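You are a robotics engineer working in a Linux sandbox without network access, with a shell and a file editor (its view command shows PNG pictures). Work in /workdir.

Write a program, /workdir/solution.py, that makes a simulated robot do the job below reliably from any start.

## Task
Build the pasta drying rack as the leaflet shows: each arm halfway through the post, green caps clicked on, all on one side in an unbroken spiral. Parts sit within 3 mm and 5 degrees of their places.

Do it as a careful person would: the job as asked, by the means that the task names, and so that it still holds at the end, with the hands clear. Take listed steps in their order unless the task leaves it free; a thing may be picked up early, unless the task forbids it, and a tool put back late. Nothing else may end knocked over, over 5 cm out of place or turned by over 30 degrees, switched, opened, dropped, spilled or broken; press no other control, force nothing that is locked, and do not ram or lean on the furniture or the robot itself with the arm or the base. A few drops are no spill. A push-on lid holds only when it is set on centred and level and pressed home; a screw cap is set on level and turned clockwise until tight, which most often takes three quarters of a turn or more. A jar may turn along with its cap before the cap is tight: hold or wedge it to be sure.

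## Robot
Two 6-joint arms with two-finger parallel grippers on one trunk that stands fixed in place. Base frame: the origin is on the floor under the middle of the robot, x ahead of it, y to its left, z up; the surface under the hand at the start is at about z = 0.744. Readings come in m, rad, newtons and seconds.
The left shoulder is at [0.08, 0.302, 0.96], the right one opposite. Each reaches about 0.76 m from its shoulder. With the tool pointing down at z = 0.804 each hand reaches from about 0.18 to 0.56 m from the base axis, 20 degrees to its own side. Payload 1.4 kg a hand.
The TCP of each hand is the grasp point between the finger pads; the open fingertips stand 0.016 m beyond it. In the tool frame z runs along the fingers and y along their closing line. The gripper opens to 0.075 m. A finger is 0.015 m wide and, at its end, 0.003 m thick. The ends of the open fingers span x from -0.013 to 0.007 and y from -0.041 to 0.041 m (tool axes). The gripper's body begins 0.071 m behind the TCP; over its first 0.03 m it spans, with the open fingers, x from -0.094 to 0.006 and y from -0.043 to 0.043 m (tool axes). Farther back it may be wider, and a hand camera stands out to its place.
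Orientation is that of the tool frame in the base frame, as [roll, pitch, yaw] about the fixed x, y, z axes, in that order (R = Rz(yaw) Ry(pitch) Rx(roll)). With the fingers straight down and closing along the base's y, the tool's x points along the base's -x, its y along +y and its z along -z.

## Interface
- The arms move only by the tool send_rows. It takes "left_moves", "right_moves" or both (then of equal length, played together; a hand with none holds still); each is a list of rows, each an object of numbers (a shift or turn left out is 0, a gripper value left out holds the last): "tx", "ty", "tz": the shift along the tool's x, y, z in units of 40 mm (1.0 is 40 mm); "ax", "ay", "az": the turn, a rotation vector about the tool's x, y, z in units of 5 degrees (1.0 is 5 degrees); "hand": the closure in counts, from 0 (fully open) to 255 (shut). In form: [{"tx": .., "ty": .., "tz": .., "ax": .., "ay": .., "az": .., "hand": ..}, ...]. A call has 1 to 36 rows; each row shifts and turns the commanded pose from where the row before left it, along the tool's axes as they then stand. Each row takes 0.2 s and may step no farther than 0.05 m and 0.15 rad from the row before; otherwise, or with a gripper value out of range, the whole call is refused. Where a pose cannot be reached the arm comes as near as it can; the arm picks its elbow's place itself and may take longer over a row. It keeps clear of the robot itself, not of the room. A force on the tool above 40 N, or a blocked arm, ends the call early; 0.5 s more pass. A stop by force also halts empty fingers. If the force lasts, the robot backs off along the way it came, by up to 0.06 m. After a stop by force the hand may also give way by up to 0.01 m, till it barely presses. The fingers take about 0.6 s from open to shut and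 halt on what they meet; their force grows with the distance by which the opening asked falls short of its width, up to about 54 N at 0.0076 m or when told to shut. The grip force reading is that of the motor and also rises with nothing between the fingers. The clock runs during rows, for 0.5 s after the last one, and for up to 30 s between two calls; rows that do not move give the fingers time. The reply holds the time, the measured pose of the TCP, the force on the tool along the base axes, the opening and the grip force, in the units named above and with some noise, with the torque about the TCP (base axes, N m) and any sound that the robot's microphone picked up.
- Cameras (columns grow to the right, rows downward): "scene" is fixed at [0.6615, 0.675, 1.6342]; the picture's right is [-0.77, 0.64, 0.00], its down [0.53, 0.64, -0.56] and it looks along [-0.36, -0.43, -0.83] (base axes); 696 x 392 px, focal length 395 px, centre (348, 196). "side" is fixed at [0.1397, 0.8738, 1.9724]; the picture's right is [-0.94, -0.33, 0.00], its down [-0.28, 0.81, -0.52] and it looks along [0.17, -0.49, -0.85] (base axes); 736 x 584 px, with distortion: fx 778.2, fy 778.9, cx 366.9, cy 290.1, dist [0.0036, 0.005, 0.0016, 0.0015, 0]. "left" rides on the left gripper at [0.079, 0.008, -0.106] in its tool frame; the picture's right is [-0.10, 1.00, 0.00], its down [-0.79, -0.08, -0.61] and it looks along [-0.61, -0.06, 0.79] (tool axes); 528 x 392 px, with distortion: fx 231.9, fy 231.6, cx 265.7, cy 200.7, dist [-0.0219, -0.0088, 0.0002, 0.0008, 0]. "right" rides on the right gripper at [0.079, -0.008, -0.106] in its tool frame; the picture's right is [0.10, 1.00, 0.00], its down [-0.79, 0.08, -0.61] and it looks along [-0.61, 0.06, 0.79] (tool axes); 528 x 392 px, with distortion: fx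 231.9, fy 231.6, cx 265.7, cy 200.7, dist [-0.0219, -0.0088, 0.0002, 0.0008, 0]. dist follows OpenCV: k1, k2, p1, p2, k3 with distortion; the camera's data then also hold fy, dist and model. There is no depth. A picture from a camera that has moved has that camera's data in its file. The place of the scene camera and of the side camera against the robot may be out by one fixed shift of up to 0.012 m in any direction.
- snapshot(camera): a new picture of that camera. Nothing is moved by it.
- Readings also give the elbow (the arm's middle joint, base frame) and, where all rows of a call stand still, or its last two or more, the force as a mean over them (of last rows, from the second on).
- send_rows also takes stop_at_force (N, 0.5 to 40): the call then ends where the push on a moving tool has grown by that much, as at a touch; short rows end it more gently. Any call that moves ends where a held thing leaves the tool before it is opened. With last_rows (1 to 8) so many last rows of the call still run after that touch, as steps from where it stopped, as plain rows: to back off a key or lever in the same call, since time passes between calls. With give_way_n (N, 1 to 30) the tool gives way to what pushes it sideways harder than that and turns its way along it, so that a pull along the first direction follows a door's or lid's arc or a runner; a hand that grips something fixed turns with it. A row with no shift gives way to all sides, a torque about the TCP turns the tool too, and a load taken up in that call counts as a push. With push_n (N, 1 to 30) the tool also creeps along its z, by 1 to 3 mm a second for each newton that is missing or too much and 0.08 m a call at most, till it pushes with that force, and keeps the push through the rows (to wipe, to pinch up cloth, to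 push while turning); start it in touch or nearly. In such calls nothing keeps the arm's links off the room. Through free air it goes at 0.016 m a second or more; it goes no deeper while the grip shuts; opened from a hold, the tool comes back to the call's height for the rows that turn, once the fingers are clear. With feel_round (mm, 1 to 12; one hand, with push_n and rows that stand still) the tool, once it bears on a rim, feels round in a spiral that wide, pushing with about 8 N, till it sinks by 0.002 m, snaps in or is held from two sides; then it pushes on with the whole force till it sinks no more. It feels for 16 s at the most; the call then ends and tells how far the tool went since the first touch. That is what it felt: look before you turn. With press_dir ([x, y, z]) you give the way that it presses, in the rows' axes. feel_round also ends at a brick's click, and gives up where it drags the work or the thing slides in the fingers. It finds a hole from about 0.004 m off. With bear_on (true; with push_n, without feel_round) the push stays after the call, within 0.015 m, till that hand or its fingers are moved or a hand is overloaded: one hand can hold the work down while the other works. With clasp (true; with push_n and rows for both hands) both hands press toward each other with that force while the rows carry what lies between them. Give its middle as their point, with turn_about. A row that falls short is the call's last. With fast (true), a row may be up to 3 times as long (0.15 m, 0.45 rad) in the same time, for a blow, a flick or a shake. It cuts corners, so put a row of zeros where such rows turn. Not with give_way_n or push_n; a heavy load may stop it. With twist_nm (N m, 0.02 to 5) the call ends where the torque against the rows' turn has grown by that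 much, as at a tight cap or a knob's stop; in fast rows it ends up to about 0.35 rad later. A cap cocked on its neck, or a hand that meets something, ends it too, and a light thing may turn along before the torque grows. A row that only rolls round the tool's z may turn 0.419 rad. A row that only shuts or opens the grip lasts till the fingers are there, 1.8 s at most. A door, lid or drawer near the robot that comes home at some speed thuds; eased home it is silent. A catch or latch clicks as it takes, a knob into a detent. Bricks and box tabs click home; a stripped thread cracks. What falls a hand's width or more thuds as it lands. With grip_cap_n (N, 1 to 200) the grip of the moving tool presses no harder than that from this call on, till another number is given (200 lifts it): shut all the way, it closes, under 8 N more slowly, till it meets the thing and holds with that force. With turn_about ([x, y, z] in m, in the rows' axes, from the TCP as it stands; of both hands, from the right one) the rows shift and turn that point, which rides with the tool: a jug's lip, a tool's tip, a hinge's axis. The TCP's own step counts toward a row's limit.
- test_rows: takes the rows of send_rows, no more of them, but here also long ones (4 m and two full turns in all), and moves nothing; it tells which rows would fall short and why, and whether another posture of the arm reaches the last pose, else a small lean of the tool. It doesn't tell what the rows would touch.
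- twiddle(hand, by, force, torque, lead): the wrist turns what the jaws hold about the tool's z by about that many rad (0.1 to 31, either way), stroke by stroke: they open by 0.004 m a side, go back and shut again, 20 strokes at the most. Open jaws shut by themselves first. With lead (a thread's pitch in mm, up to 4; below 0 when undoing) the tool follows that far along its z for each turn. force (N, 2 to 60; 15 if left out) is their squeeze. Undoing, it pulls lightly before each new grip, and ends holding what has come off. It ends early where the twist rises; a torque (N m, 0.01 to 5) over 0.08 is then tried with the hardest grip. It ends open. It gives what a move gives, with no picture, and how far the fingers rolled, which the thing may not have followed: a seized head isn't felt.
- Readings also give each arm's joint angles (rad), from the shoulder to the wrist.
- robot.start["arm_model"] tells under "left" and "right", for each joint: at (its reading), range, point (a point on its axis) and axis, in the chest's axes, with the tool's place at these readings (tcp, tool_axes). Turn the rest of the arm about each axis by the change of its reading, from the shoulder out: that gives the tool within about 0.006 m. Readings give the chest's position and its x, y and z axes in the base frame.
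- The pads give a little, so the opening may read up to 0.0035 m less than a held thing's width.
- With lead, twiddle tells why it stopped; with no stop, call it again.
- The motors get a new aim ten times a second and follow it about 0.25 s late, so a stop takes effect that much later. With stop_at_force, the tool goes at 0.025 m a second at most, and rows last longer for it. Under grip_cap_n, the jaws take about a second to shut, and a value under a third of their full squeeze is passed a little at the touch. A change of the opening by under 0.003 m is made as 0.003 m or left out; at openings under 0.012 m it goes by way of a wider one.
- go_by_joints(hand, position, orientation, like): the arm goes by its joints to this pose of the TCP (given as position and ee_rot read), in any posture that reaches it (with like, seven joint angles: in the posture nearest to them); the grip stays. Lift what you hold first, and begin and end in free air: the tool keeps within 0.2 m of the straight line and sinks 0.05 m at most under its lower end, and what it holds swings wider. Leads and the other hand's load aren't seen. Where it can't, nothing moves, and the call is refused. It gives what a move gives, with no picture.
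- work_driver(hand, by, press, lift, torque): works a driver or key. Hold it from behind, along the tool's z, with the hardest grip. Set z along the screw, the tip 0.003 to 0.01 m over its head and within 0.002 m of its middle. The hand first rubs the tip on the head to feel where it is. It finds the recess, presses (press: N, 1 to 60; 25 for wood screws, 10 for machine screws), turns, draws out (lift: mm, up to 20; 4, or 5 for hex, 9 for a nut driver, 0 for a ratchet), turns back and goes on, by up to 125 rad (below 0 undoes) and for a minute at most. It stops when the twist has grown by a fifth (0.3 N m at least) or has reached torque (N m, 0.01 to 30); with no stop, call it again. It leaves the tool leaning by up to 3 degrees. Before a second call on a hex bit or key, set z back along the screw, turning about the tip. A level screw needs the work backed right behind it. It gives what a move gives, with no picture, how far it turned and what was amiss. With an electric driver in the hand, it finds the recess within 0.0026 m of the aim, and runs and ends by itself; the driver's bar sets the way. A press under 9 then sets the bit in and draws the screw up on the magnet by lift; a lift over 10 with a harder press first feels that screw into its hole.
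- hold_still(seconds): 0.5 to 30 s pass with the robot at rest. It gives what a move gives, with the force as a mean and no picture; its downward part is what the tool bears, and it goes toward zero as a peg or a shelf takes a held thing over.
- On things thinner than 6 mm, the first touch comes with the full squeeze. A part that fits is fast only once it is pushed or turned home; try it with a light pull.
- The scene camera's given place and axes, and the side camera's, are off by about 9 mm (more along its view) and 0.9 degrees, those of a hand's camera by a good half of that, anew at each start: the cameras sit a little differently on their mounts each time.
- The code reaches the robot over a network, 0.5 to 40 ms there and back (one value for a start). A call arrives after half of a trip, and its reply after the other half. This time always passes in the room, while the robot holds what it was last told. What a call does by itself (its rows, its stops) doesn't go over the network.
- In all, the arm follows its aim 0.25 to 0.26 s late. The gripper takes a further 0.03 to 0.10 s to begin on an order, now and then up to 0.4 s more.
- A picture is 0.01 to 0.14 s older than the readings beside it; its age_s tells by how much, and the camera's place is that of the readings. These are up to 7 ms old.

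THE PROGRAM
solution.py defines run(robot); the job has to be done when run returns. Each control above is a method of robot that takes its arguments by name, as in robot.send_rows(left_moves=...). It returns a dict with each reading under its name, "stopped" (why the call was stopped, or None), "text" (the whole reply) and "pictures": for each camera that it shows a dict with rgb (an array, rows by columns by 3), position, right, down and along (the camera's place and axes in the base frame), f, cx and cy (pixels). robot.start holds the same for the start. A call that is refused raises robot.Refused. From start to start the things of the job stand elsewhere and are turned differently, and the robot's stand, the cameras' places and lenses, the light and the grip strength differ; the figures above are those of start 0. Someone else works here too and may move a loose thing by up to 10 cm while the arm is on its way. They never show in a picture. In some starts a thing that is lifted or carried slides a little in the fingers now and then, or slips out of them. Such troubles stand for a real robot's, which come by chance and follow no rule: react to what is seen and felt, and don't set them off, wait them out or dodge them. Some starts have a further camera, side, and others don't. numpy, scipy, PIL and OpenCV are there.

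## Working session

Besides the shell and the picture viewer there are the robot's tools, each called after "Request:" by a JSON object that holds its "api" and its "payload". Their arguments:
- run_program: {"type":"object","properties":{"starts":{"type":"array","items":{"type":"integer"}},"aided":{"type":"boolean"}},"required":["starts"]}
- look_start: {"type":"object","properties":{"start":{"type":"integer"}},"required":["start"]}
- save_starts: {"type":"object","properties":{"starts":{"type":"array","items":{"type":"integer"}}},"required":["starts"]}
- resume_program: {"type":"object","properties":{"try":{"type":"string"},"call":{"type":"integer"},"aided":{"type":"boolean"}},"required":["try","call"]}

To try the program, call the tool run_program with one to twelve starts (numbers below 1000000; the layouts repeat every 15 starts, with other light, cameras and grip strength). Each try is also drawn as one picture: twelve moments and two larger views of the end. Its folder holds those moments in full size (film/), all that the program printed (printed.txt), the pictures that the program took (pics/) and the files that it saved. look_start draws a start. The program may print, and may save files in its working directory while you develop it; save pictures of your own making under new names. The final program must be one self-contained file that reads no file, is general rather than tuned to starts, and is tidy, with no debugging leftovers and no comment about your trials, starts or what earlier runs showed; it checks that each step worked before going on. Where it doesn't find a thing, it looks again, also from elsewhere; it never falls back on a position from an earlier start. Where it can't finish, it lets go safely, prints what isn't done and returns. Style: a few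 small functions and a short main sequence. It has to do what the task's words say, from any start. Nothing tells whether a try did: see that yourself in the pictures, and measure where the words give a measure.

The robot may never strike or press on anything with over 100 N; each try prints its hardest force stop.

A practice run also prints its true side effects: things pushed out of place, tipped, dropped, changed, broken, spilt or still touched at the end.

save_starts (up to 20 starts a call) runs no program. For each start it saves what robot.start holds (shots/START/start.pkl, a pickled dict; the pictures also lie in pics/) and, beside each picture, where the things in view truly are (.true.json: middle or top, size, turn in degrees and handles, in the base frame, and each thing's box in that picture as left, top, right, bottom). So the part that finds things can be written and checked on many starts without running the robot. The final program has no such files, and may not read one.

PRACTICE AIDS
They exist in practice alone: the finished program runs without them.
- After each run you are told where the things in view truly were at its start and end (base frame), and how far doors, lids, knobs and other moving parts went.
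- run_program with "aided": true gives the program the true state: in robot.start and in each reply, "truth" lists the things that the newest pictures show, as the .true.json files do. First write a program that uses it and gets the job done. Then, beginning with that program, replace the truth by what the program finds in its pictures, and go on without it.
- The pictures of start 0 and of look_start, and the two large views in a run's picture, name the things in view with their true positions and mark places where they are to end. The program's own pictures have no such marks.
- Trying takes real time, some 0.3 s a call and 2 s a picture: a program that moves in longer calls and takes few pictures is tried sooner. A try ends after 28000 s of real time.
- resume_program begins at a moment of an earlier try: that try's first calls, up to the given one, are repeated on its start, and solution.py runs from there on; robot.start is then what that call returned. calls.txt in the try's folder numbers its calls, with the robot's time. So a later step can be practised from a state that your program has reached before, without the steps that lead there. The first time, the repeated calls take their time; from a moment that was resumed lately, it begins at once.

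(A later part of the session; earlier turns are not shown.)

```bash
cd /workdir && cat src/e_find.py src/f_plan.py src/g_rig.py src/h_survey.py
```

```text
# ---------------------------------------------------------------- finding things on the table

CELL = 0.005
GRID = np.dstack(np.meshgrid(np.arange(0, 1, CELL), np.arange(-0.8, 0.85, CELL), indexing="ij"))
NOWHERE = pose([-50, 0, 0])


def distance_to(mask):
    return cv2.distanceTransform(np.uint8(~mask), cv2.DIST_L2, 5) * CELL


def grown(mask, metres):
    return distance_to(mask) <= metres


def cells(points):
    index = np.rint((points[..., :2] - GRID[0, 0]) / CELL).astype(int)
    return tuple(np.clip(index, 0, np.array(GRID.shape[:2]) - 1).T)


def footprint(bodies, corner=GRID[0, 0], size=GRID.shape[:2]):
    """The cells that these bodies cover, seen from above."""
    mask = np.zeros(size, np.uint8)
    for shape, T in bodies:
        for solid in shape.solids:
            points = (apply(T, solid.corners)[:, :2] - corner)[:, ::-1] / CELL
            cv2.fillConvexPoly(mask, cv2.convexHull(np.int32(np.rint(points * 8))), 1, shift=3)
    return mask > 0


def hull(mask):
    return cv2.fillConvexPoly(np.uint8(mask), cv2.convexHull(cv2.findNonZero(np.uint8(mask))), 1) > 0 if mask.any() else mask


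def from_above(world, picture, height):
    """The picture's materials laid onto a level plane over the table, and the cells that it shows."""
    points = np.c_[GRID.reshape(-1, 2), np.full(GRID.size // 2, world["table"][2, 3] + height)]
    camera = world[picture.camera]
    pixels = picture.project(apply(inv(camera), points))
    seen = picture.holds(pixels) & (unit(camera[:3, 3] - points)[:, 2] > 0.5)
    seen[seen] = ~world.hidden(camera[:3, 3], points[seen])
    seen = seen.reshape(GRID.shape[:2])
    return sample(picture.material, pixels.reshape(GRID.shape)) * seen[..., None], seen


def likely_spots(view, bodies, material, turns):
    """The places where the footprint of these bodies shows in its material, with bare table round it."""
    materials, seen = view
    materials = materials * grown(hull(~grown(materials[..., BLUE] < 0.7, 0.011)), 0.03)[..., None]
    half = int(max(norm(apply(T, shape.points)[:, :2], axis=1).max() for shape, T in bodies) / CELL) + 9
    scores = []
    for turn in turns:
        inner = footprint([(shape, pose(turn=turn * Z) @ T) for shape, T in bodies], -half * CELL, (2 * half + 1,) * 2)
        band = grown(inner, 0.036) & ~grown(inner, 0.016)
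        filled, bare = (cv2.filter2D(materials[..., kind] + np.float32(unseen) * ~seen, -1, mask / mask.sum(),
                                     borderType=cv2.BORDER_CONSTANT)
                        for kind, unseen, mask in ((material, 0.3, inner), (BLUE, 0.4, band)))
        scores.append((filled + 0.6 * bare) * (filled > 0.6) * (bare > 0.3))
    turn, score, spots = np.argmax(scores, axis=0), np.max(scores, axis=0), []
    while score.max() > 0 and len(spots) < 2:
        cell = np.unravel_index(score.argmax(), score.shape)
        spots.append(pose([*GRID[cell], 0], turns[turn[cell]] * Z))
        score[norm(GRID - GRID[cell], axis=2) < 0.04] = 0
    return spots


def find(world, picture, name, stances, turns):
    """Looks all over a picture for a thing that rests on the table in one of these stances."""
    cleared = world.copy()
    cleared.put(name, "table", NOWHERE @ stances[0])
    bodies, parts = [(shape, inv(cleared["table"] @ NOWHERE) @ T) for shape, T in cleared.bodies(name).values()], world.parts(name)
    view = from_above(cleared, picture, np.mean([apply(T, shape.centre)[2] for shape, T in bodies]))
    best, best_share, taken = None, 0.7, footprint(cleared.bodies("table").values())
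    for spot, stance in itertools.product(likely_spots(view, bodies, world.frames[parts[0]].shape.material, turns), stances):
        trial = cleared.copy()
        trial.put(name, "table", spot @ stance)
        trial.loosen(name, spread((12, 12, 0), 4 * Z), about=spot)
        shares = fit(trial, picture, parts)
        share = np.mean([shares.get(part, 0) * min(1, 1.25 * in_view(trial, picture, part)) for part in parts])
        LOG('   find', name, spot[:2, 3], round(share, 2))  # DEV
        if share > best_share and taken[footprint(trial.bodies(name).values())].mean() < 0.25:
            best, best_share = trial, share
    if best:
        settled = world.copy()
        settled.put(name, "table", best.frames[name].local)
        settled.loosen(name, spread((100, 100, 0), 30 * Z * (len(turns) > 1)), about=pose(best[name][:3, 3]))
        as_seen = settled[picture.camera] @ inv(best[picture.camera]) @ best[name]
        settled.constrain(name, picture.camera, as_seen, spread(8, 4), as_seen)
        if max(fit(settled, picture, parts, breadths=(0.5, 0.2)).values(), default=0) > 0.6:
            world.become(settled)
            return True
    return False


def in_view(world, picture, name):
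    """The share of a thing's outline that lies in the picture and is not covered by other things."""
    camera, others = world[picture.camera], world.copy()
    others.put(name, None, NOWHERE)
    points = apply(world[name], world.frames[name].shape.outline(apply(inv(world[name]), camera[:3, 3]))[::4, 0])
    return np.mean(picture.holds(picture.project(apply(inv(camera), points))) & ~others.hidden(camera[:3, 3], points))


class Terrain:
    """Where the table is bare, and how high unknown things may stand where it is not."""

    def __init__(self):
        self.bare = np.zeros(GRID.shape[:2], bool)
        self.inland = self.height = np.zeros(GRID.shape[:2])

    def add(self, world, picture):
        blue = from_above(world, picture, 0)[0][..., BLUE] > 0.5
        self.bare |= grown(~grown(~blue, 0.006), 0.006)
        self.bare |= grown(footprint(world.bodies("table").values()), 0.015)
        _, patches, stats, _ = cv2.connectedComponentsWithStats(np.uint8(self.bare))
        table = hull(patches == 1 + stats[1:, cv2.CC_STAT_AREA].argmax())
        self.inland = distance_to(~table)
        depth = distance_to(self.bare | ~np.maximum.accumulate(table, axis=0))
        self.height = cv2.dilate(np.clip(3 * (depth - 0.011), 0, 0.27), np.ones((7, 7)))
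# ---------------------------------------------------------------- keeping clear

LEVERS = np.array([0.55, 0.55, 0.45, 0.3, 0.25, 0.2])
ROOMY = 0.04


def leeway(q):
    """The angle that the tightest joint has left to its limit."""
    return min((q - JOINT_MIN).min(), (JOINT_MAX - q).min())


def span(a, b):
    """Roughly how far hand and load travel between two sets of joint angles."""
    return norm((a - b) * LEVERS, axis=-1)


class Group:
    """Bodies that are tested for their distance from others together."""

    def __init__(self, bodies):
        self.bodies = [(shape, inv(T), apply(T, shape.centre)) for shape, T in bodies]
        self.points = [apply(T, shape.points) for shape, T in bodies]
        self.centres = np.array([centre for _, _, centre in self.bodies]).reshape(-1, 3)
        self.radii = np.array([shape.radius for shape, _ in bodies])

    def gap(self, other, limit):
        near = norm(self.centres[:, None] - other.centres, axis=2) < self.radii[:, None] + other.radii + limit
        for first, second, pairs in ((self, other, near), (other, self, near.T)):
            for i in np.flatnonzero(pairs.any(1)):
                shape, to_body, _ = first.bodies[i]
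                points = apply(to_body, np.vstack(list(itertools.compress(second.points, pairs[i]))))
                limit = min(solid.distance(points, limit) for solid in shape.solids)
        return limit


class Space:
    """The room that one arm has, with what it holds, among everything else."""

    def __init__(self, limb, terrain, width=None, without=(), world=None, reserved=()):
        world = (world or limb.world).copy()
        open_fingers(world, limb.hand, limb.width if width is None else width)
        bodies = {name: body for name, body in world.bodies().items() if name not in without}
        riders = [name for name in bodies if world.rides_on(name, limb.hand)]
        own, scene = world.bodies(limb.hand + " foot"), list(world.bodies("table")) + world.parts()
        self.limb, self.ground = limb, terrain.height + world["table"][2, 3]
        self.riders = [(bodies[name][0], inv(world[limb.hand]) @ bodies[name][1]) for name in riders]
        self.things = Group([body for name, body in bodies.items() if name in scene and name not in own])
        self.robot = Group([body for name, body in bodies.items() if name not in scene and name not in own] + list(reserved))

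    def swept(self, *poses):
        """The bodies of hand and forearm at these tool poses."""
        chains = [self.limb.poses(self.limb.angles(T)) for T in poses]
        return [body for *links, tool in chains
                for body in [(shape, tool @ T) for shape, T in self.riders] + list(zip(LINKS, links))[2:4]]

    def clearance(self, q):
        """The least distance between the arm at these joint angles and anything else."""
        if leeway(q) < 0:
            return leeway(q) - ROOMY
        *links, tool = self.limb.poses(q)
        hand, links = [(shape, tool @ T) for shape, T in self.riders], list(zip(LINKS, links))
        arm = Group(hand + links[2:4])
        points = np.vstack(arm.points)
        gap = arm.gap(self.things, (points[:, 2] - self.ground[cells(points)]).min(initial=ROOMY))
        gap = arm.gap(self.robot, gap + 0.015) - 0.015
        return Group(hand).gap(Group(links[:2]), gap + 0.015) - 0.015

    def merit(self, *poses):
        """How well the arm can take these tool poses; above 0 if it can without touching anything."""
        angles = [self.limb.angles(T) for T in poses]
        slack = 0.15 * min(map(leeway, angles))
        return slack - ROOMY if slack < 0 else min(slack, *map(self.clearance, angles))

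    def route(self, goal):
        """Joint angles to pass on a clear way to the goal, found by growing trees from both ends."""
        ends = np.array([self.limb.q, goal])
        least = np.array([self.clearance(q) for q in ends]) - 0.002

        def reach(a, b):
            share, last = 0.0, a
            while True:
                q = a + (b - a) * share
                gap = self.clearance(q)
                if gap < min(0.02, *(least + 0.1 * span(q, ends))):
                    return last
                if share == 1:
                    return b
                share, last = min(1, share + max(0.8 * gap, 0.006) / max(span(a, b), 1e-6)), q

        trees, random = [[[ends[0]]], [[ends[1]]]], np.random.default_rng(0)
        for turn in range(400):
            target = ends[1] if turn == 0 else np.clip(random.normal(ends[turn % 2], 0.5), JOINT_MIN, JOINT_MAX)
            for tree in trees[::-1 if turn % 2 else 1]:
                branch = min(tree, key=lambda path: span(path[-1], target))
                target = reach(branch[-1], target)
                tree.append(branch + [target])
            if trees[0][-1][-1] is trees[1][-1][-1]:
                return shortened(trees[0][-1] + trees[1][-1][::-1], reach)
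        raise Setback(f"the {self.limb.hand} arm finds no clear way")


def shortened(path, reach):
    """Cuts the corners of a path wherever the way is clear."""
    for _ in range(2):
        rest = [a + (b - a) * share for a, b in zip(path, path[1:]) for share in (0.33, 0.67, 1) if span(a, b) > 0]
        path = path[:1]
        while rest:
            far = next(i for i in reversed(range(len(rest))) if i == 0 or reach(path[-1], rest[i]) is rest[i])
            path, rest = path + [rest[far]], rest[far + 1:]
        path.reverse()
    return path
# ---------------------------------------------------------------- moving and looking

ARMS, CAPS = [f"arm {k}" for k in range(6)], [f"cap {k}" for k in range(6)]
LYING = pose(turn=np.pi / 2 * Y)


def rows_between(A, B):
    """The fewest rows that lead from one tool pose to another."""
    count = int((norm(offset(A, B).reshape(2, 3), axis=1) / [0.049, 0.148]).max()) + 1
    stations = [between(A, B, share) for share in np.linspace(0, 1, count + 1)]
    steps = [offset(A, B) / np.repeat([0.04, 5 * DEG], 3) for A, B in zip(stations, stations[1:])]
    return [dict(zip(("tx", "ty", "tz", "ax", "ay", "az"), step.tolist())) for step in steps]


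def paced(hand, path, speed):
    """Joint angles, one set for each row, along a finely divided path; it starts and ends gently."""
    tools = [link_poses(FOOT[hand], q)[-1] for q in path]
    steps = np.array([norm(offset(A, B).reshape(2, 3), axis=1) for A, B in zip(tools, tools[1:])])
    done = np.r_[0, np.cumsum((steps / [0.2 * speed, 0.62 * speed]).max(1) + 1e-6)]
    index = np.arange(1, int(done[-1] + min(done[-1], 2)) + 2)
    share = np.cumsum(np.minimum(np.minimum(index, index[::-1]), 3))
    return np.array([np.interp(done[-1] * share / share[-1], done, angles) for angles in np.transpose(path)]).T


class Rig:
    """The robot, together with what it knows of itself and of the things on the table."""

    def __init__(self, robot):
        self.robot, self.reply, self.world, self.terrain = robot, robot.start, World(), Terrain()
        self.casts, self.limbs = {}, {}
        for camera, data in robot.start["pictures"].items():
            self.casts[camera], given = colour_cast(data), Picture(camera, data).given_pose
            if camera in HANDS:
                self.limbs[camera] = Limb(self.world, camera, tool_reading(robot.start, camera), given)
            else:
                self.world.put(camera + " camera", None, given, spread(10, 0.7))
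        self.world.put("trunk", None, pose(), shape=TRUNK)
        self.world.put("table", None, pose(0.742 * Z), spread(8 * Z, 0))
        for name, shape in {"base": BASE, "post": POST, "post rest": POST_REST, "arm rest": ARM_REST,
                            **dict.fromkeys(CAPS, CAP)}.items():
            self.world.put(name, "table", NOWHERE, shape=shape)
        for i, name in enumerate(ARMS):
            place = pose(np.array([0, 45 * (2.5 - i), 20]) * MM) @ LYING
            self.world.put(name, "arm rest", place, spread((0.3, 0.5, 2), (0.3, 0.1, 0)), ARM)

    def take_in(self, reply):
        self.reply = reply
        for hand, limb in self.limbs.items():
            limb.width = reply[hand + "_grip_width"]
            limb.follow(tool_reading(reply, hand))

    def send(self, rows):
        """Plays the rows of one hand or both."""
        self.take_in(self.robot.send_rows(**{hand + "_moves": rows[hand] for hand in rows}))
        if self.reply["stopped"] or "out of reach" in self.reply["text"]:
            for hand in rows:
                self.limbs[hand].aim, self.limbs[hand].aim_known = tool_reading(self.reply, hand), False
                self.limbs[hand].push = TOUCHING
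            raise Setback("an arm was stopped on its way")

    def drive(self, aims):
        """Sends the motors of one arm or both through these sets of angles."""
        rows = {}
        for hand, angles in aims.items():
            tools = [self.limbs[hand].aim] + [link_poses(FOOT[hand], q)[-1] for q in angles]
            rows[hand], self.limbs[hand].aim = sum(map(rows_between, tools, tools[1:]), []), tools[-1]
        count = max(map(len, rows.values()))
        for first in range(0, count, 36):
            self.send({hand: (rows[hand] + [{}] * count)[first:min(first + 36, count)] for hand in rows})

    def follow(self, hand, path, push=None):
        """Drives along a path of joint angles; with push (a point of the tool and a force) it bears on something."""
        limb = self.limbs[hand]
        self.drive({hand: limb.aims(path, push)})
        if not push:
            limb.learn_drift()

    def space(self, hand, **options):
        return Space(self.limbs[hand], self.terrain, **options)

    def travel(self, hand, T):
        """Brings the tool to a pose by a way that keeps clear of everything."""
        limb = self.limbs[hand]
        if not limb.aim_known:
            limb.aim, limb.aim_known = tool_reading(self.reply, hand), True
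            self.take_in(self.robot.go_by_joints(hand=hand, position=list(self.reply[hand + "_position"]),
                                                 orientation=list(self.reply[hand + "_ee_rot"])))
        route = self.space(hand).route(limb.angles(T))
        self.follow(hand, np.vstack([paced(hand, np.linspace(a, b, 20), 0.21) for a, b in zip(route, route[1:])]))

    def glide(self, hand, *poses, speed=0.08, **options):
        """Moves the tool through these poses on straight lines."""
        limb, poses = self.limbs[hand], [self.world[hand], *poses]
        path = [limb.angles(between(A, B, share)) for A, B in zip(poses, poses[1:]) for share in np.linspace(0, 1, 12)]
        if min(map(leeway, path)) < -0.03:
            raise Setback(f"the {hand} arm cannot reach that far")
        self.follow(hand, paced(hand, np.array(path) + limb.q - path[0], speed), **options)

    def settle(self, hand, T, place, tolerance):
        """Nudges the tool toward T until it is off, at the given place and along its axes, by less than tolerance."""
        for attempt in range(10):
            miss = offset(place, self.world[hand] @ inv(T) @ place)[:3] / MM
            LOG('   settle', hand, miss)  # DEV
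            if norm(miss / tolerance) < 1 + attempt / 8:
                break
            self.glide(hand, T)

    def grip(self, hand, width):
        """Opens or shuts the fingers; gives the opening that they come to."""
        closure = {"hand": float(np.clip(255 * (1 - width / 0.075), 0, 255))}
        self.send({hand: [closure, closure]})
        return self.limbs[hand].width

    def picture(self, camera):
        picture = Picture(camera, self.robot.snapshot(camera=camera)["pictures"][camera], self.casts[camera])
        if camera in HANDS:
            self.limbs[camera].follow(picture.given_pose @ inv(self.limbs[camera].mount))
        return picture

    def see(self, camera, names=None):
        """Takes a picture and fits things to it; gives those that are where they were expected."""
        shares = fit(self.world, self.picture(camera), names or self.world.parts())
        return {name for name, share in shares.items() if share >= 0.5}

    def look_from(self, hand, name, points, distances=(0.18, 0.23, 0.3), pitches=(0, 20, 40, 58, 74), earlier=(), reserved=()):
        """Takes a hand's camera where it sees these points of a rod, across the rod and the earlier views."""
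        points, axis = apply(self.world[name], points), self.world[name][:3, 2]
        limb, space, target = self.limbs[hand], self.space(hand, reserved=reserved), points.mean(0)
        others = self.world.copy()
        others.put(hand + " foot", None, NOWHERE)
        others.frames[name].shape = None
        views = []
        for distance, yaw, pitch, aside in itertools.product(distances, range(-140, 141, 20), pitches, (-25, 0, 25)):
            gaze = tool_pose(target, yaw * DEG, pitch * DEG) @ pose(-distance * Z)
            T = gaze @ pose(turn=aside * DEG * X) @ pose(turn=16 * DEG * Y) @ pose(-limb.mount[:3, 3])
            q = limb.angles(T)
            if leeway(q) > 0.08:
                rays = np.array([gaze[:3, 3], *earlier]) - target
                knowledge = sum((np.eye(3) - np.outer(unit(ray), unit(ray))) / (ray @ ray) for ray in rays)
                doubt = np.sqrt(np.trace(inv(knowledge + 1e3 * np.outer(axis, axis) + 8 * np.eye(3))))
                views.append((doubt + 0.05 * span(q, limb.q) + 0.0004 * abs(aside) + 0.05 * (gaze[:3, 2] @ axis) ** 2, gaze[:3, 3], T))
        for _, eye, T in sorted(views, key=lambda view: view[0]):
            if not others.hidden(eye, points).any() and space.merit(T) > 0.012:
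                self.travel(hand, T)
                return eye
        return self.world[hand + " camera"][:3, 3]
# ---------------------------------------------------------------- the survey

def end_for_end(stances):
    return [pose(turn=turn * Z) @ stance for stance in stances for turn in (0, np.pi)]


def lying_post(height, rolls):
    return end_for_end([pose(height * MM * Z) @ LYING @ pose((TENON_LENGTH - POST_TOP) / 2 * MM * Z, roll * DEG * Z)
                        for roll in rolls])


HALF_TURN = np.arange(0, 180, 4) * DEG
AS_LAID_OUT = {"arm rest": (end_for_end([pose()]), HALF_TURN),
               "base": ([pose(BASE_THICK * MM * Z)], HALF_TURN[:23]),
               "post": (lying_post(33, (0, 90)), HALF_TURN),
               **dict.fromkeys(CAPS, ([pose(CAP_HALF * MM * Z)], [0]))}
SIDE = {LEFT: 1, RIGHT: -1}
LOOKOUTS = [(0, 0.27, 1.08, 72), (-25, 0.4, 1.1, 60), (10, 0.42, 1.08, 62), (-40, 0.3, 1.04, 80),
            (30, 0.28, 1.04, 80), (-10, 0.48, 1.02, 66)]


def lookout(hand, outward, reach, height, pitch):
    """A tool pose high over the table, turned outward from straight ahead."""
    yaw = SIDE[hand] * outward * DEG
    return tool_pose(FOOT[hand][:3, 3] * [1, 1, 0] + [reach * np.cos(yaw), reach * np.sin(yaw), height], yaw, pitch * DEG)


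def park(rig, hand):
    rig.travel(hand, lookout(hand, 20, 0.23, 1.06, 76))


def missing(world, names):
    return [name for name in names if world[name][0, 3] < -1]


def study(rig, picture, wanted):
    """Sets a picture's camera by the things already known, then looks in it for the missing ones."""
    world = rig.world
    shares = fit(world, picture, world.parts())
    camera_set = max(shares.values(), default=0) >= 0.5
    for name in wanted:
        parts, steep = world.parts(name), unit(world[picture.camera][:3, 3] - world[name][:3, 3])[2] > 0.6
        if camera_set and steep and np.mean([shares.get(part, 1) for part in parts]) < 0.4 and in_view(world, picture, parts[0]) > 0.7:
            LOG('   forget', name)  # DEV
            world.put(name, "table", NOWHERE)
    for name in missing(world, wanted):
        if name not in CAPS or name == missing(world, CAPS)[0]:
            camera_set |= find(world, picture, name, *wanted[name])
    if camera_set:
        rig.terrain.add(world, picture)


def survey(rig, wanted, least_views=0):
    """Looks from more and more places until the wanted things are found."""
    for hand in HANDS:
        park(rig, hand)
    for camera in sorted(rig.casts, key=lambda camera: (camera in HANDS, camera)):
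        study(rig, rig.picture(camera), wanted)
    for count, (place, hand) in enumerate(itertools.product(LOOKOUTS, HANDS)):
        if count >= least_views and not missing(rig.world, wanted):
            return
        if rig.space(hand).merit(lookout(hand, *place)) > 0.01:
            rig.travel(hand, lookout(hand, *place))
            study(rig, rig.picture(hand), wanted)
    if missing(rig.world, wanted):
        raise Setback("not found: " + ", ".join(missing(rig.world, wanted)))
```

```bash
cd /workdir && cat src/i_handling.py src/j_steps.py src/k_main.py src/z_dev.py
```

```text
# ---------------------------------------------------------------- taking and letting go

PINCH = np.array([-0.002, 0, 0.007])


def backed(T, distance):
    return T @ pose(-distance * Z)


def raised(T, height):
    return pose(height * Z) @ T


def best_of(options, merit, what, enough=0.02):
    """The option with the most merit beyond its cost; options come as (cost, option)."""
    best, best_value = None, -np.inf
    for cost, option in sorted(options, key=lambda pair: pair[0]):
        if enough - cost <= best_value:
            break
        value = min(merit(option), enough)
        if value > 0 and value - cost > best_value:
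            best, best_value = option, value - cost
            note = round(value / MM), round(cost / MM)  # DEV
    if best is None:
        raise Setback("no way to " + what)
    LOG('  best', what, note)  # DEV
    return best


def rod_grasp(along, pitch, roll=0.0, pinch=PINCH):
    """A tool pose, in a rod's frame, that pinches it so far along it, leaning toward its far end."""
    return pose(along * MM * Z, roll * DEG * Z) @ pose(turn=pitch * DEG * Y) @ pose(-pinch)


def from_the_top(T):
    """The roll, in degrees, with which a grasp comes down on a rod that has this pose."""
    return heading(-T[2, :2]) / DEG


def holding(world, hand, name, grasp):
    """The world as it would be with this thing in the hand."""
    world = world.copy()
    world.put(name, hand, inv(grasp))
    return world


def reach_for(rig, hand, name, grasp, opening, doubt):
    """Brings the open fingers round a thing, looking on the way whether it is still in its place."""
    world = rig.world
    rig.grip(hand, opening)
    rig.travel(hand, backed(world[name] @ grasp, 0.05))
    for distance in (0.025, 0):
        world.loosen(name, doubt, about=pose(world[name][:3, 3]))
        world.loosen(name, spread(0, 2 * Z * (world.frames[name].parent == "table")))
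        if name not in rig.see(hand):
            raise Setback(name + " is not where it was")
        rig.glide(hand, backed(world[name] @ grasp, distance), speed=0.05)
    rig.settle(hand, world[name] @ grasp, world[name] @ grasp, (2, 1, 1.5))


def shut_on(rig, hand, name, thickness):
    if not -4 < rig.grip(hand, 0) / MM - thickness < 2:
        raise Setback(f"the {hand} fingers did not get hold of {name}")


def centre_in_fingers(world, hand, name):
    """Takes in that the pads hold a round thing squarely and midway between them."""
    held = inv(world[hand]) @ world[name]
    axis = held[:3, 2]
    pinched = held[:3, 3] + axis * ((PINCH - held[:3, 3]) @ axis)
    squared = pose(pinched * [1, 0, 1], np.cross(axis, unit(axis * [1, 0, 1]))) @ pose(-pinched)
    world.constrain(name, hand, world[hand] @ squared @ held, spread((99, 0.3, 99), (0.3, 99, 0.3)) * np.r_[1, 1, 1, 1, 1, 300],
                    world[hand] @ pose(pinched, np.arctan2(axis[0], axis[2]) * Y))


def pick(rig, hand, name, grasp, thickness, opening):
    """Takes a thing off the table or its rest."""
    world = rig.world
    reach_for(rig, hand, name, grasp, opening, spread((1, 1, 0), 0.3 * Z * (name not in CAPS)))
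    shut_on(rig, hand, name, thickness)
    world.attach(name, hand)
    world.loosen(name, spread((0.7, 2, 0.7), (2, 1, 2)), about=world[hand] @ pose(PINCH))
    centre_in_fingers(world, hand, name)
    rig.glide(hand, raised(world[hand], 0.05))


def let_go(rig, hand, opening):
    rig.grip(hand, opening)
    rig.glide(hand, backed(rig.world[hand], 0.05))


def tool_for(world, hand, name, wanted):
    """The tool pose that gives the thing in the hand the wanted pose."""
    return wanted @ inv(world[name]) @ world[hand]


def slip(world, hand, name, amount):
    """Allows for the thing having slid and swung between the pads."""
    world.loosen(name, spread((1, 0.1, 1), (0.1, 0.7, 0.1)) * amount, about=world[hand] @ pose(PINCH))


def feel_in(rig, hand, camera, name, target, entry, tip, force, tries=12):
    """Dabs the held thing lightly at an opening until it goes in; there its frame tip meets the target's frame entry."""
    world = rig.world

    def tool(depth, twist=0):
        return tool_for(world, hand, name, world[target] @ entry @ pose(depth * MM * Z, twist * DEG * Z) @ inv(tip))

    for _ in range(tries):
        rig.glide(hand, tool(-5))
        slip(world, hand, name, 0.5)
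        world.loosen("base", spread((0.3, 0.3, 0), 0.15 * Z))
        if not rig.see(camera) >= {name, target}:
            raise Setback(f"{name} and {target} are not where they should be")
        rig.settle(hand, tool(-3), world[target] @ entry, (0.8, 0.8, 2))
        before = offset(world[target] @ entry, world[name] @ tip)  # DEV
        rig.glide(hand, tool(3), push=TOUCHING)
        touch = offset(world[target] @ entry, world[name] @ tip)  # DEV
        push = (inv(world[hand]) @ world[name] @ tip)[:3, 3], force * (world[target] @ entry)[:3, 2]
        rig.glide(hand, tool(3, 3), tool(3, -3), tool(3), push=push)
        reached = offset(world[target] @ entry, world[name] @ tip)
        LOG('   dab', before[:3] / MM, touch[:3] / MM, reached / spread(1, 1))  # DEV
        if reached[2] > 4.5 * MM:
            return True
    return False
# ---------------------------------------------------------------- the post

POST_OPENING, POST_PINCH = 0.068, np.array([-0.004, 0, -0.001])
TENON_TIP = -TENON_LENGTH * MM * Z


def over_socket(quarter, gap):
    return pose((TENON_LENGTH + gap) * MM * Z, quarter * np.pi / 2 * Z)


def seating_merit(rig, world, quarter):
    space = rig.space(LEFT, world=world, without=["post"], width=POST_OPENING)
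    over, home = (tool_for(world, LEFT, "post", world["base"] @ over_socket(quarter, gap)) for gap in (25, -TENON_LENGTH))
    return space.merit(over, home, backed(home, 0.05))


def take_post(rig):
    world, space = rig.world, rig.space(LEFT, width=POST_OPENING)

    def merit(grasp):
        T, later = world["post"] @ grasp, holding(world, LEFT, "post", grasp)
        return min(space.merit(raised(T, 0.008), backed(T, 0.05), raised(T, 0.05)),
                   max(seating_merit(rig, later, quarter) for quarter in range(4)))

    grasps = [(abs(along - 140) * 1e-4 + abs(pitch - 95) * 1e-4, rod_grasp(along, pitch, from_the_top(world["post"]), POST_PINCH))
              for along in (130, 145, 160) for pitch in range(55, 106, 5)]
    pick(rig, LEFT, "post", best_of(grasps, merit, "take the post", 0.014), 2 * POST_RADIUS, POST_OPENING)


def seat_post(rig):
    world = rig.world
    quarter = best_of([(0, quarter) for quarter in range(4)], functools.partial(seating_merit, rig, world), "seat the post", 1)
    rig.travel(LEFT, tool_for(world, LEFT, "post", world["base"] @ over_socket(quarter, 25)))
    slip(world, LEFT, "post", 3)
    rig.see(LEFT, ["post"])
    home = tool_for(world, LEFT, "post", world["base"] @ over_socket(quarter, -TENON_LENGTH))
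    eyes, way = [], rig.space(LEFT).swept(home, backed(home, 0.05))
    for gap in (10, 6):
        eyes.append(rig.look_from(RIGHT, "post", [TENON_TIP], pitches=(22, 35, 50), earlier=eyes[-1:], reserved=way))
        if rig.see(RIGHT, ["base", "post"]) != {"base", "post"}:
            raise Setback("post and base are not where they should be")
        rig.glide(LEFT, tool_for(world, LEFT, "post", world["base"] @ over_socket(quarter, gap)))
    CHECKPOINT(rig, 'post_lined')  # DEV
    tip = pose(TENON_TIP, np.pi * X)
    if not feel_in(rig, LEFT, RIGHT, "post", "base", over_socket(quarter, 0) @ tip, tip, 2.5):
        raise Setback("the post did not go in")
    home = world["base"] @ over_socket(quarter, -TENON_LENGTH)
    for force in (0, 10, 0):
        rig.glide(LEFT, tool_for(world, LEFT, "post", home), speed=0.04, push=(POST_PINCH, -force * Z))
        LOG('pressed', force, offset(home, world["post"]) / spread(1, 1))  # DEV
    world.put("post", "base", over_socket(quarter, -TENON_LENGTH), spread((0.3, 0.3, 3), 0.7))
    let_go(rig, LEFT, POST_OPENING)
    find_rack(rig, RIGHT, 3)
    LOG('post miss', offset(world["base"] @ over_socket(quarter, -TENON_LENGTH), world["post"]) / spread(1, 1))  # DEV


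def find_rack(rig, camera, moved):
    """Looks where the rack stands after it may have been moved by some mm."""
    rig.world.loosen("base", spread((moved, moved, 0), 0.5 * moved * Z))
    if "post" not in rig.see(camera):
        raise Setback("the rack is not where it was")


# ---------------------------------------------------------------- sliding and turning the rack

RACK_RADIUS = np.sqrt(2) * BASE_HALF * MM
HANDY_SPOT, FOR_ARMS, FOR_CAP = np.array([0.46, 0.02]), 72 * DEG, 98 * DEG


def work_spot(rig):
    """The place between the arms where the rack has most room to turn."""
    world = rig.world
    others = [body for name, body in world.bodies("table").items() if name not in CAPS + ["base", "post"]]
    room = distance_to(footprint(others) | (rig.terrain.height > 0.03)) - RACK_RADIUS
    cost = norm(GRID - HANDY_SPOT, axis=2) + 0.2 * norm(GRID - world["base"][:2, 3], axis=2)
    cost += 8 * np.maximum(0.008 - room, 0) + 8 * np.maximum(0.105 - rig.terrain.inland, 0)
    LOG('spot', GRID.reshape(-1, 2)[cost.argmin()], room.flat[cost.argmin()], rig.terrain.inland.flat[cost.argmin()])  # DEV
    return GRID.reshape(-1, 2)[cost.argmin()]


def hole(k):
    """The pose that arm k is to have in the post's frame."""
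    return pose(HOLE_HEIGHTS[k] * MM * Z, HOLE_TURNS[k] * Z) @ LYING


def rack_path(post, spot, turn):
    """Poses of the post on its way to the spot, where it then turns."""
    shift = np.r_[spot - post[:2, 3], 0]
    shift *= norm(shift) > 0.012
    path = [pose(shift * share) @ post for share in np.linspace(0, 1, int(norm(shift) / 0.02) + 2)]
    return path + [pose(path[-1][:3, 3], turn * share * Z) @ pose(-post[:3, 3]) @ post
                   for share in np.linspace(0, 1, int(abs(turn) / (6 * DEG)) + 2)[1:]]


def present(rig, spot, k, direction):
    """Slides and turns the rack, by its post, until hole k runs from the right arm's side to the left's."""
    world = rig.world
    for _ in range(8):
        turn = wrap(direction - heading((world["post"] @ hole(k))[:3, 2]))
        LOG('present', spot - world["post"][:2, 3], turn / DEG)  # DEV
        if abs(turn) < 6 * DEG and norm(spot - world["post"][:2, 3]) < 0.02:
            return
        park(rig, RIGHT)
        path, space = rack_path(world["post"], spot, turn), rig.space(LEFT, width=POST_OPENING)
        free = rig.space(LEFT, width=POST_OPENING, without=world.parts("base"))

        def stroke(grasp):
            return list(itertools.takewhile(lambda T: free.merit(T, backed(T, 0.05)) > 0.01, (T @ grasp for T in path)))

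        def merit(grasp):
            T = path[0] @ grasp
            return space.merit(T, backed(T, 0.025), backed(T, 0.05)) > 0.008 and (len(stroke(grasp)) - 2) / (len(path) - 2)

        grasps = [(along * 2e-4 + pitch * 1e-3, rod_grasp(along, 90 + pitch, roll, POST_PINCH))
                  for along, pitch in ((110, 20), (140, 0), (225, 35), (245, 25), (262, 45)) for roll in range(0, 360, 10)]
        grasp = best_of(grasps, merit, "move the rack", 1)
        reach_for(rig, LEFT, "post", grasp, POST_OPENING, spread(0.2, 0.1))
        shut_on(rig, LEFT, "post", 2 * POST_RADIUS)
        before = world[LEFT]
        rig.glide(LEFT, *(T @ inv(path[0] @ grasp) @ before for T in stroke(grasp)[1:]), speed=0.09)
        moved = inv(world["table"]) @ world[LEFT] @ inv(before) @ world["base"]
        world.put("base", "table", pose([*moved[:2, 3], BASE_THICK * MM], heading(moved[:3, 0]) * Z))
        let_go(rig, LEFT, POST_OPENING)
        rig.look_from(RIGHT, "post", [0.02 * Z], distances=(0.3,))
        find_rack(rig, RIGHT, 10)


# ---------------------------------------------------------------- arms and caps

ARM_OPENING, CAP_OPENING = 0.04, 0.044
TIP, CAP_SEAT, MOUTH = ARM_TIP * MM * Z, ARM_END - CAP_HALF, -CAP_HALF * MM * Z


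def before_hole(k, gap, roll):
    return hole(k) @ pose(-(ARM_TIP + POST_RADIUS + gap) * MM * Z, roll * DEG * Z)


def threading_merit(rig, world, name, k, roll):
    space = rig.space(RIGHT, world=world, without=[name, *world.bodies("left foot")], width=ARM_OPENING)
    poses = [tool_for(world, RIGHT, name, world["post"] @ before_hole(k, gap, roll)) for gap in (25, -90, -ARM_TIP - POST_RADIUS)]
    return space.merit(*poses, backed(poses[-1], 0.05))


ROLLS = range(-110, 51, 10)


def take_arm(rig, k):
    world, space = rig.world, rig.space(RIGHT, width=ARM_OPENING)

    def merit(option):
        name, grasp = option
        T, later = world[name] @ grasp, holding(world, RIGHT, name, grasp)
        now = space.merit(raised(T, 0.008), backed(T, 0.05), raised(T, 0.05))
        return now > 0 and min(2 * now, max(threading_merit(rig, later, name, k, roll + from_the_top(world[name])) for roll in ROLLS))

    options = [(abs(pitch - 65) * 1e-4 + 0.001 * i, (name, rod_grasp(-CAP_SEAT, pitch, from_the_top(world[name]), PINCH / 2)))
               for i, name in enumerate(world.parts("arm rest")) for pitch in range(45, 91, 5)]
    name, grasp = best_of(options, merit, "take an arm", 0.016)
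    pick(rig, RIGHT, name, grasp, 2 * CAP_RADIUS, ARM_OPENING)
    world.loosen("arm rest", spread((1, 1, 0), 0.3 * Z))
    return name


def thread_arm(rig, name, k):
    world = rig.world
    roll = best_of([(0, roll) for roll in ROLLS], functools.partial(threading_merit, rig, world, name, k), "thread an arm", 0.03)
    rig.travel(RIGHT, tool_for(world, RIGHT, name, world["post"] @ before_hole(k, 25, roll)))
    slip(world, RIGHT, name, 2)
    rig.see(RIGHT)
    home = tool_for(world, RIGHT, name, world["post"] @ before_hole(k, -ARM_TIP - POST_RADIUS, roll))
    eyes, way = [], rig.space(RIGHT).swept(between(world[RIGHT], home, 0.5), home, backed(home, 0.05))
    for gap in (12, 8):
        eyes.append(rig.look_from(LEFT, name, [TIP, 0.8 * TIP], earlier=eyes[-1:], reserved=way))
        if not rig.see(LEFT) >= {"post", name}:
            raise Setback("post and arm are not where they should be")
        rig.glide(RIGHT, tool_for(world, RIGHT, name, world["post"] @ before_hole(k, gap, roll)))
    CHECKPOINT(rig, f'arm{k}_lined')  # DEV
    if not feel_in(rig, RIGHT, LEFT, name, "post", before_hole(k, -0.5, roll) @ pose(TIP), pose(TIP), 2):
        raise Setback("the arm did not go in")
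    for gap in (-15, -30, -45, -70, -100, -130, -ARM_TIP - POST_RADIUS):
        rig.glide(RIGHT, tool_for(world, RIGHT, name, world["post"] @ before_hole(k, gap, roll)), speed=0.04, push=TOUCHING)
        slip(world, RIGHT, name, 1)
        LOG('thread', gap, offset(world["post"] @ before_hole(k, gap, roll), world[name]) / spread(1, 1), rig.reply['right_ft_force'])  # DEV
        find_rack(rig, LEFT, 2)
    world.put(name, "post", hole(k), spread((0.3, 0.3, 3), (0.7, 0.7, 0)))
    let_go(rig, RIGHT, ARM_OPENING)
    find_rack(rig, LEFT, 2)
    LOG('arm', offset(world["post"] @ hole(k), world[name]) / spread(1, 1))  # DEV
    park(rig, LEFT)


def before_tip(gap, roll):
    return pose((ARM_TIP + CAP_HALF + gap) * MM * Z, roll * DEG * Z)


def capping_merit(rig, world, cap, arm, roll):
    space = rig.space(LEFT, world=world, without=[cap, *world.bodies("right foot")], width=CAP_OPENING)
    near, home = (tool_for(world, LEFT, cap, world[arm] @ before_tip(gap, roll)) for gap in (30, -14))
    return space.merit(near, home, backed(home, 0.05))


def take_cap(rig, arm):
    world, space = rig.world, rig.space(LEFT, width=CAP_OPENING)

    def merit(option):
        cap, grasp = option
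        T, later = world[cap] @ grasp, holding(world, LEFT, cap, grasp)
        now = space.merit(raised(T, 0.008), backed(T, 0.05), raised(T, 0.05))
        return now > 0 and min(2 * now, max(capping_merit(rig, later, cap, arm, roll) for roll in range(0, 360, 15)))

    options = []
    for cap in CAPS:
        if world.frames[cap].parent == "table":
            at = world[cap][:3, 3]
            for pitch, aside in itertools.product((80, 70, 60, 50, 44, 38), (0, -25, 25, -50, 50)):
                T = tool_pose(at + 0.001 * Z, heading(at - FOOT[LEFT][:3, 3]) + aside * DEG, pitch * DEG) @ pose(-PINCH)
                options.append((abs(pitch - 70) * 1e-4 + abs(aside) * 4e-5, (cap, inv(world[cap]) @ T)))
    cap, grasp = best_of(options, merit, "take a cap", 0.015)
    pick(rig, LEFT, cap, grasp, 2 * CAP_RADIUS, CAP_OPENING)
    return cap


def hold_arm(rig, arm):
    world, space = rig.world, rig.space(RIGHT, width=CAP_OPENING)
    top = from_the_top(world[arm])
    grasps = [(abs(roll) * 4e-5 + abs(pitch - 55) * 4e-5, rod_grasp(-CAP_SEAT, pitch, top + roll, PINCH / 2))
              for pitch in (25, 40, 55, 70, 85) for roll in range(-30, 106, 15)]
    grasp = best_of(grasps, lambda grasp: space.merit(world[arm] @ grasp, backed(world[arm] @ grasp, 0.05)), "hold an arm", 0.011)
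    reach_for(rig, RIGHT, arm, grasp, CAP_OPENING, spread(0.3, 0.1))
    shut_on(rig, RIGHT, arm, 2 * CAP_RADIUS)


def press_cap(rig, cap, arm):
    world = rig.world
    roll = best_of([(0, roll) for roll in range(0, 360, 15)], functools.partial(capping_merit, rig, world, cap, arm), "put a cap on")
    rig.travel(LEFT, tool_for(world, LEFT, cap, world[arm] @ before_tip(30, roll)))
    hold_arm(rig, arm)
    world.loosen(arm, spread(0.7, (0.4, 0.4, 0)))
    slip(world, LEFT, cap, 2)
    if not rig.see(LEFT) >= {cap, arm}:
        raise Setback("cap and arm are not where they should be")
    rig.glide(LEFT, tool_for(world, LEFT, cap, world[arm] @ before_tip(12, roll)))
    rig.see(LEFT)
    CHECKPOINT(rig, f'cap{arm[-1]}_lined')  # DEV
    if not feel_in(rig, LEFT, LEFT, cap, arm, before_tip(0, roll) @ pose(MOUTH), pose(MOUTH), 1):
        raise Setback("the cap did not go on")
    for force in (4, 8, 12, 16, 20, 25, 30):
        squeeze(rig, arm, force)
        LOG('squeeze', force, offset(world[arm], world[cap]) / spread(1, 1), rig.reply['left_ft_force'], rig.reply['right_ft_force'])  # DEV
        rig.picture(LEFT)
    squeeze(rig, arm, 0)
    world.put(cap, arm, pose(CAP_SEAT * MM * Z), spread((0.1, 0.1, 3), 0))
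    world.loosen(arm, spread((0.3, 0.3, 8), (0.5, 0.5, 0)))
    let_go(rig, LEFT, CAP_OPENING)
    let_go(rig, RIGHT, CAP_OPENING)
    find_rack(rig, LEFT, 2)
    LOG('cap', offset(world[arm], world[cap]) / spread(1, 1))  # DEV
    park(rig, RIGHT)


def squeeze(rig, arm, force):
    """Both hands push toward each other along an arm."""
    world = rig.world
    tip, along = apply(world[arm], TIP), world[arm][:3, 2]
    rig.drive({hand: limb.aims([limb.wanted] * 3, (apply(inv(world[hand]), tip), -SIDE[hand] * force * along))
               for hand, limb in rig.limbs.items()})
# ---------------------------------------------------------------- the job

def look_around(rig):
    survey(rig, AS_LAID_OUT, least_views=6)
    post = inv(rig.world["table"]) @ rig.world["post"]
    rig.world.put("post rest", "table", pose(apply(post, 0.132 * Z) * [1, 1, 0], heading(post[:3, 2]) * Z))
    park(rig, RIGHT)
    rig.spot, rig.mounted = work_spot(rig), {}


def first_turn(rig):
    if abs(wrap(FOR_ARMS - heading((rig.world["post"] @ hole(1))[:3, 2]))) > np.pi / 2:
        rig.world.put("post", "base", rig.world.frames["post"].local @ pose(turn=np.pi * Z), spread(0.3, 0.5))
    present(rig, rig.spot, 1, FOR_ARMS)


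def mount_arm(rig, k):
    rig.mounted[k] = take_arm(rig, k)
    thread_arm(rig, rig.mounted[k], k)


def mount_cap(rig, k):
    if k % 3 == 0:
        present(rig, rig.spot, k, FOR_CAP)
    press_cap(rig, take_cap(rig, rig.mounted[k]), rig.mounted[k])


STEPS = [(look_around,), (take_post,), (seat_post,), (first_turn,), *((mount_arm, k) for k in range(3)),
         *((mount_cap, k) for k in (2, 1, 0)), (lambda rig: present(rig, rig.spot, 4, FOR_ARMS),),
         *((mount_arm, k) for k in range(3, 6)), *((mount_cap, k) for k in (5, 4, 3))]


def run(robot):
    rig = Rig(robot)
    for step, *args in STEPS:
        step(rig, *args)
import sys; sys.path.insert(0, '/workdir/dev')
import harness; harness.install(globals())
```

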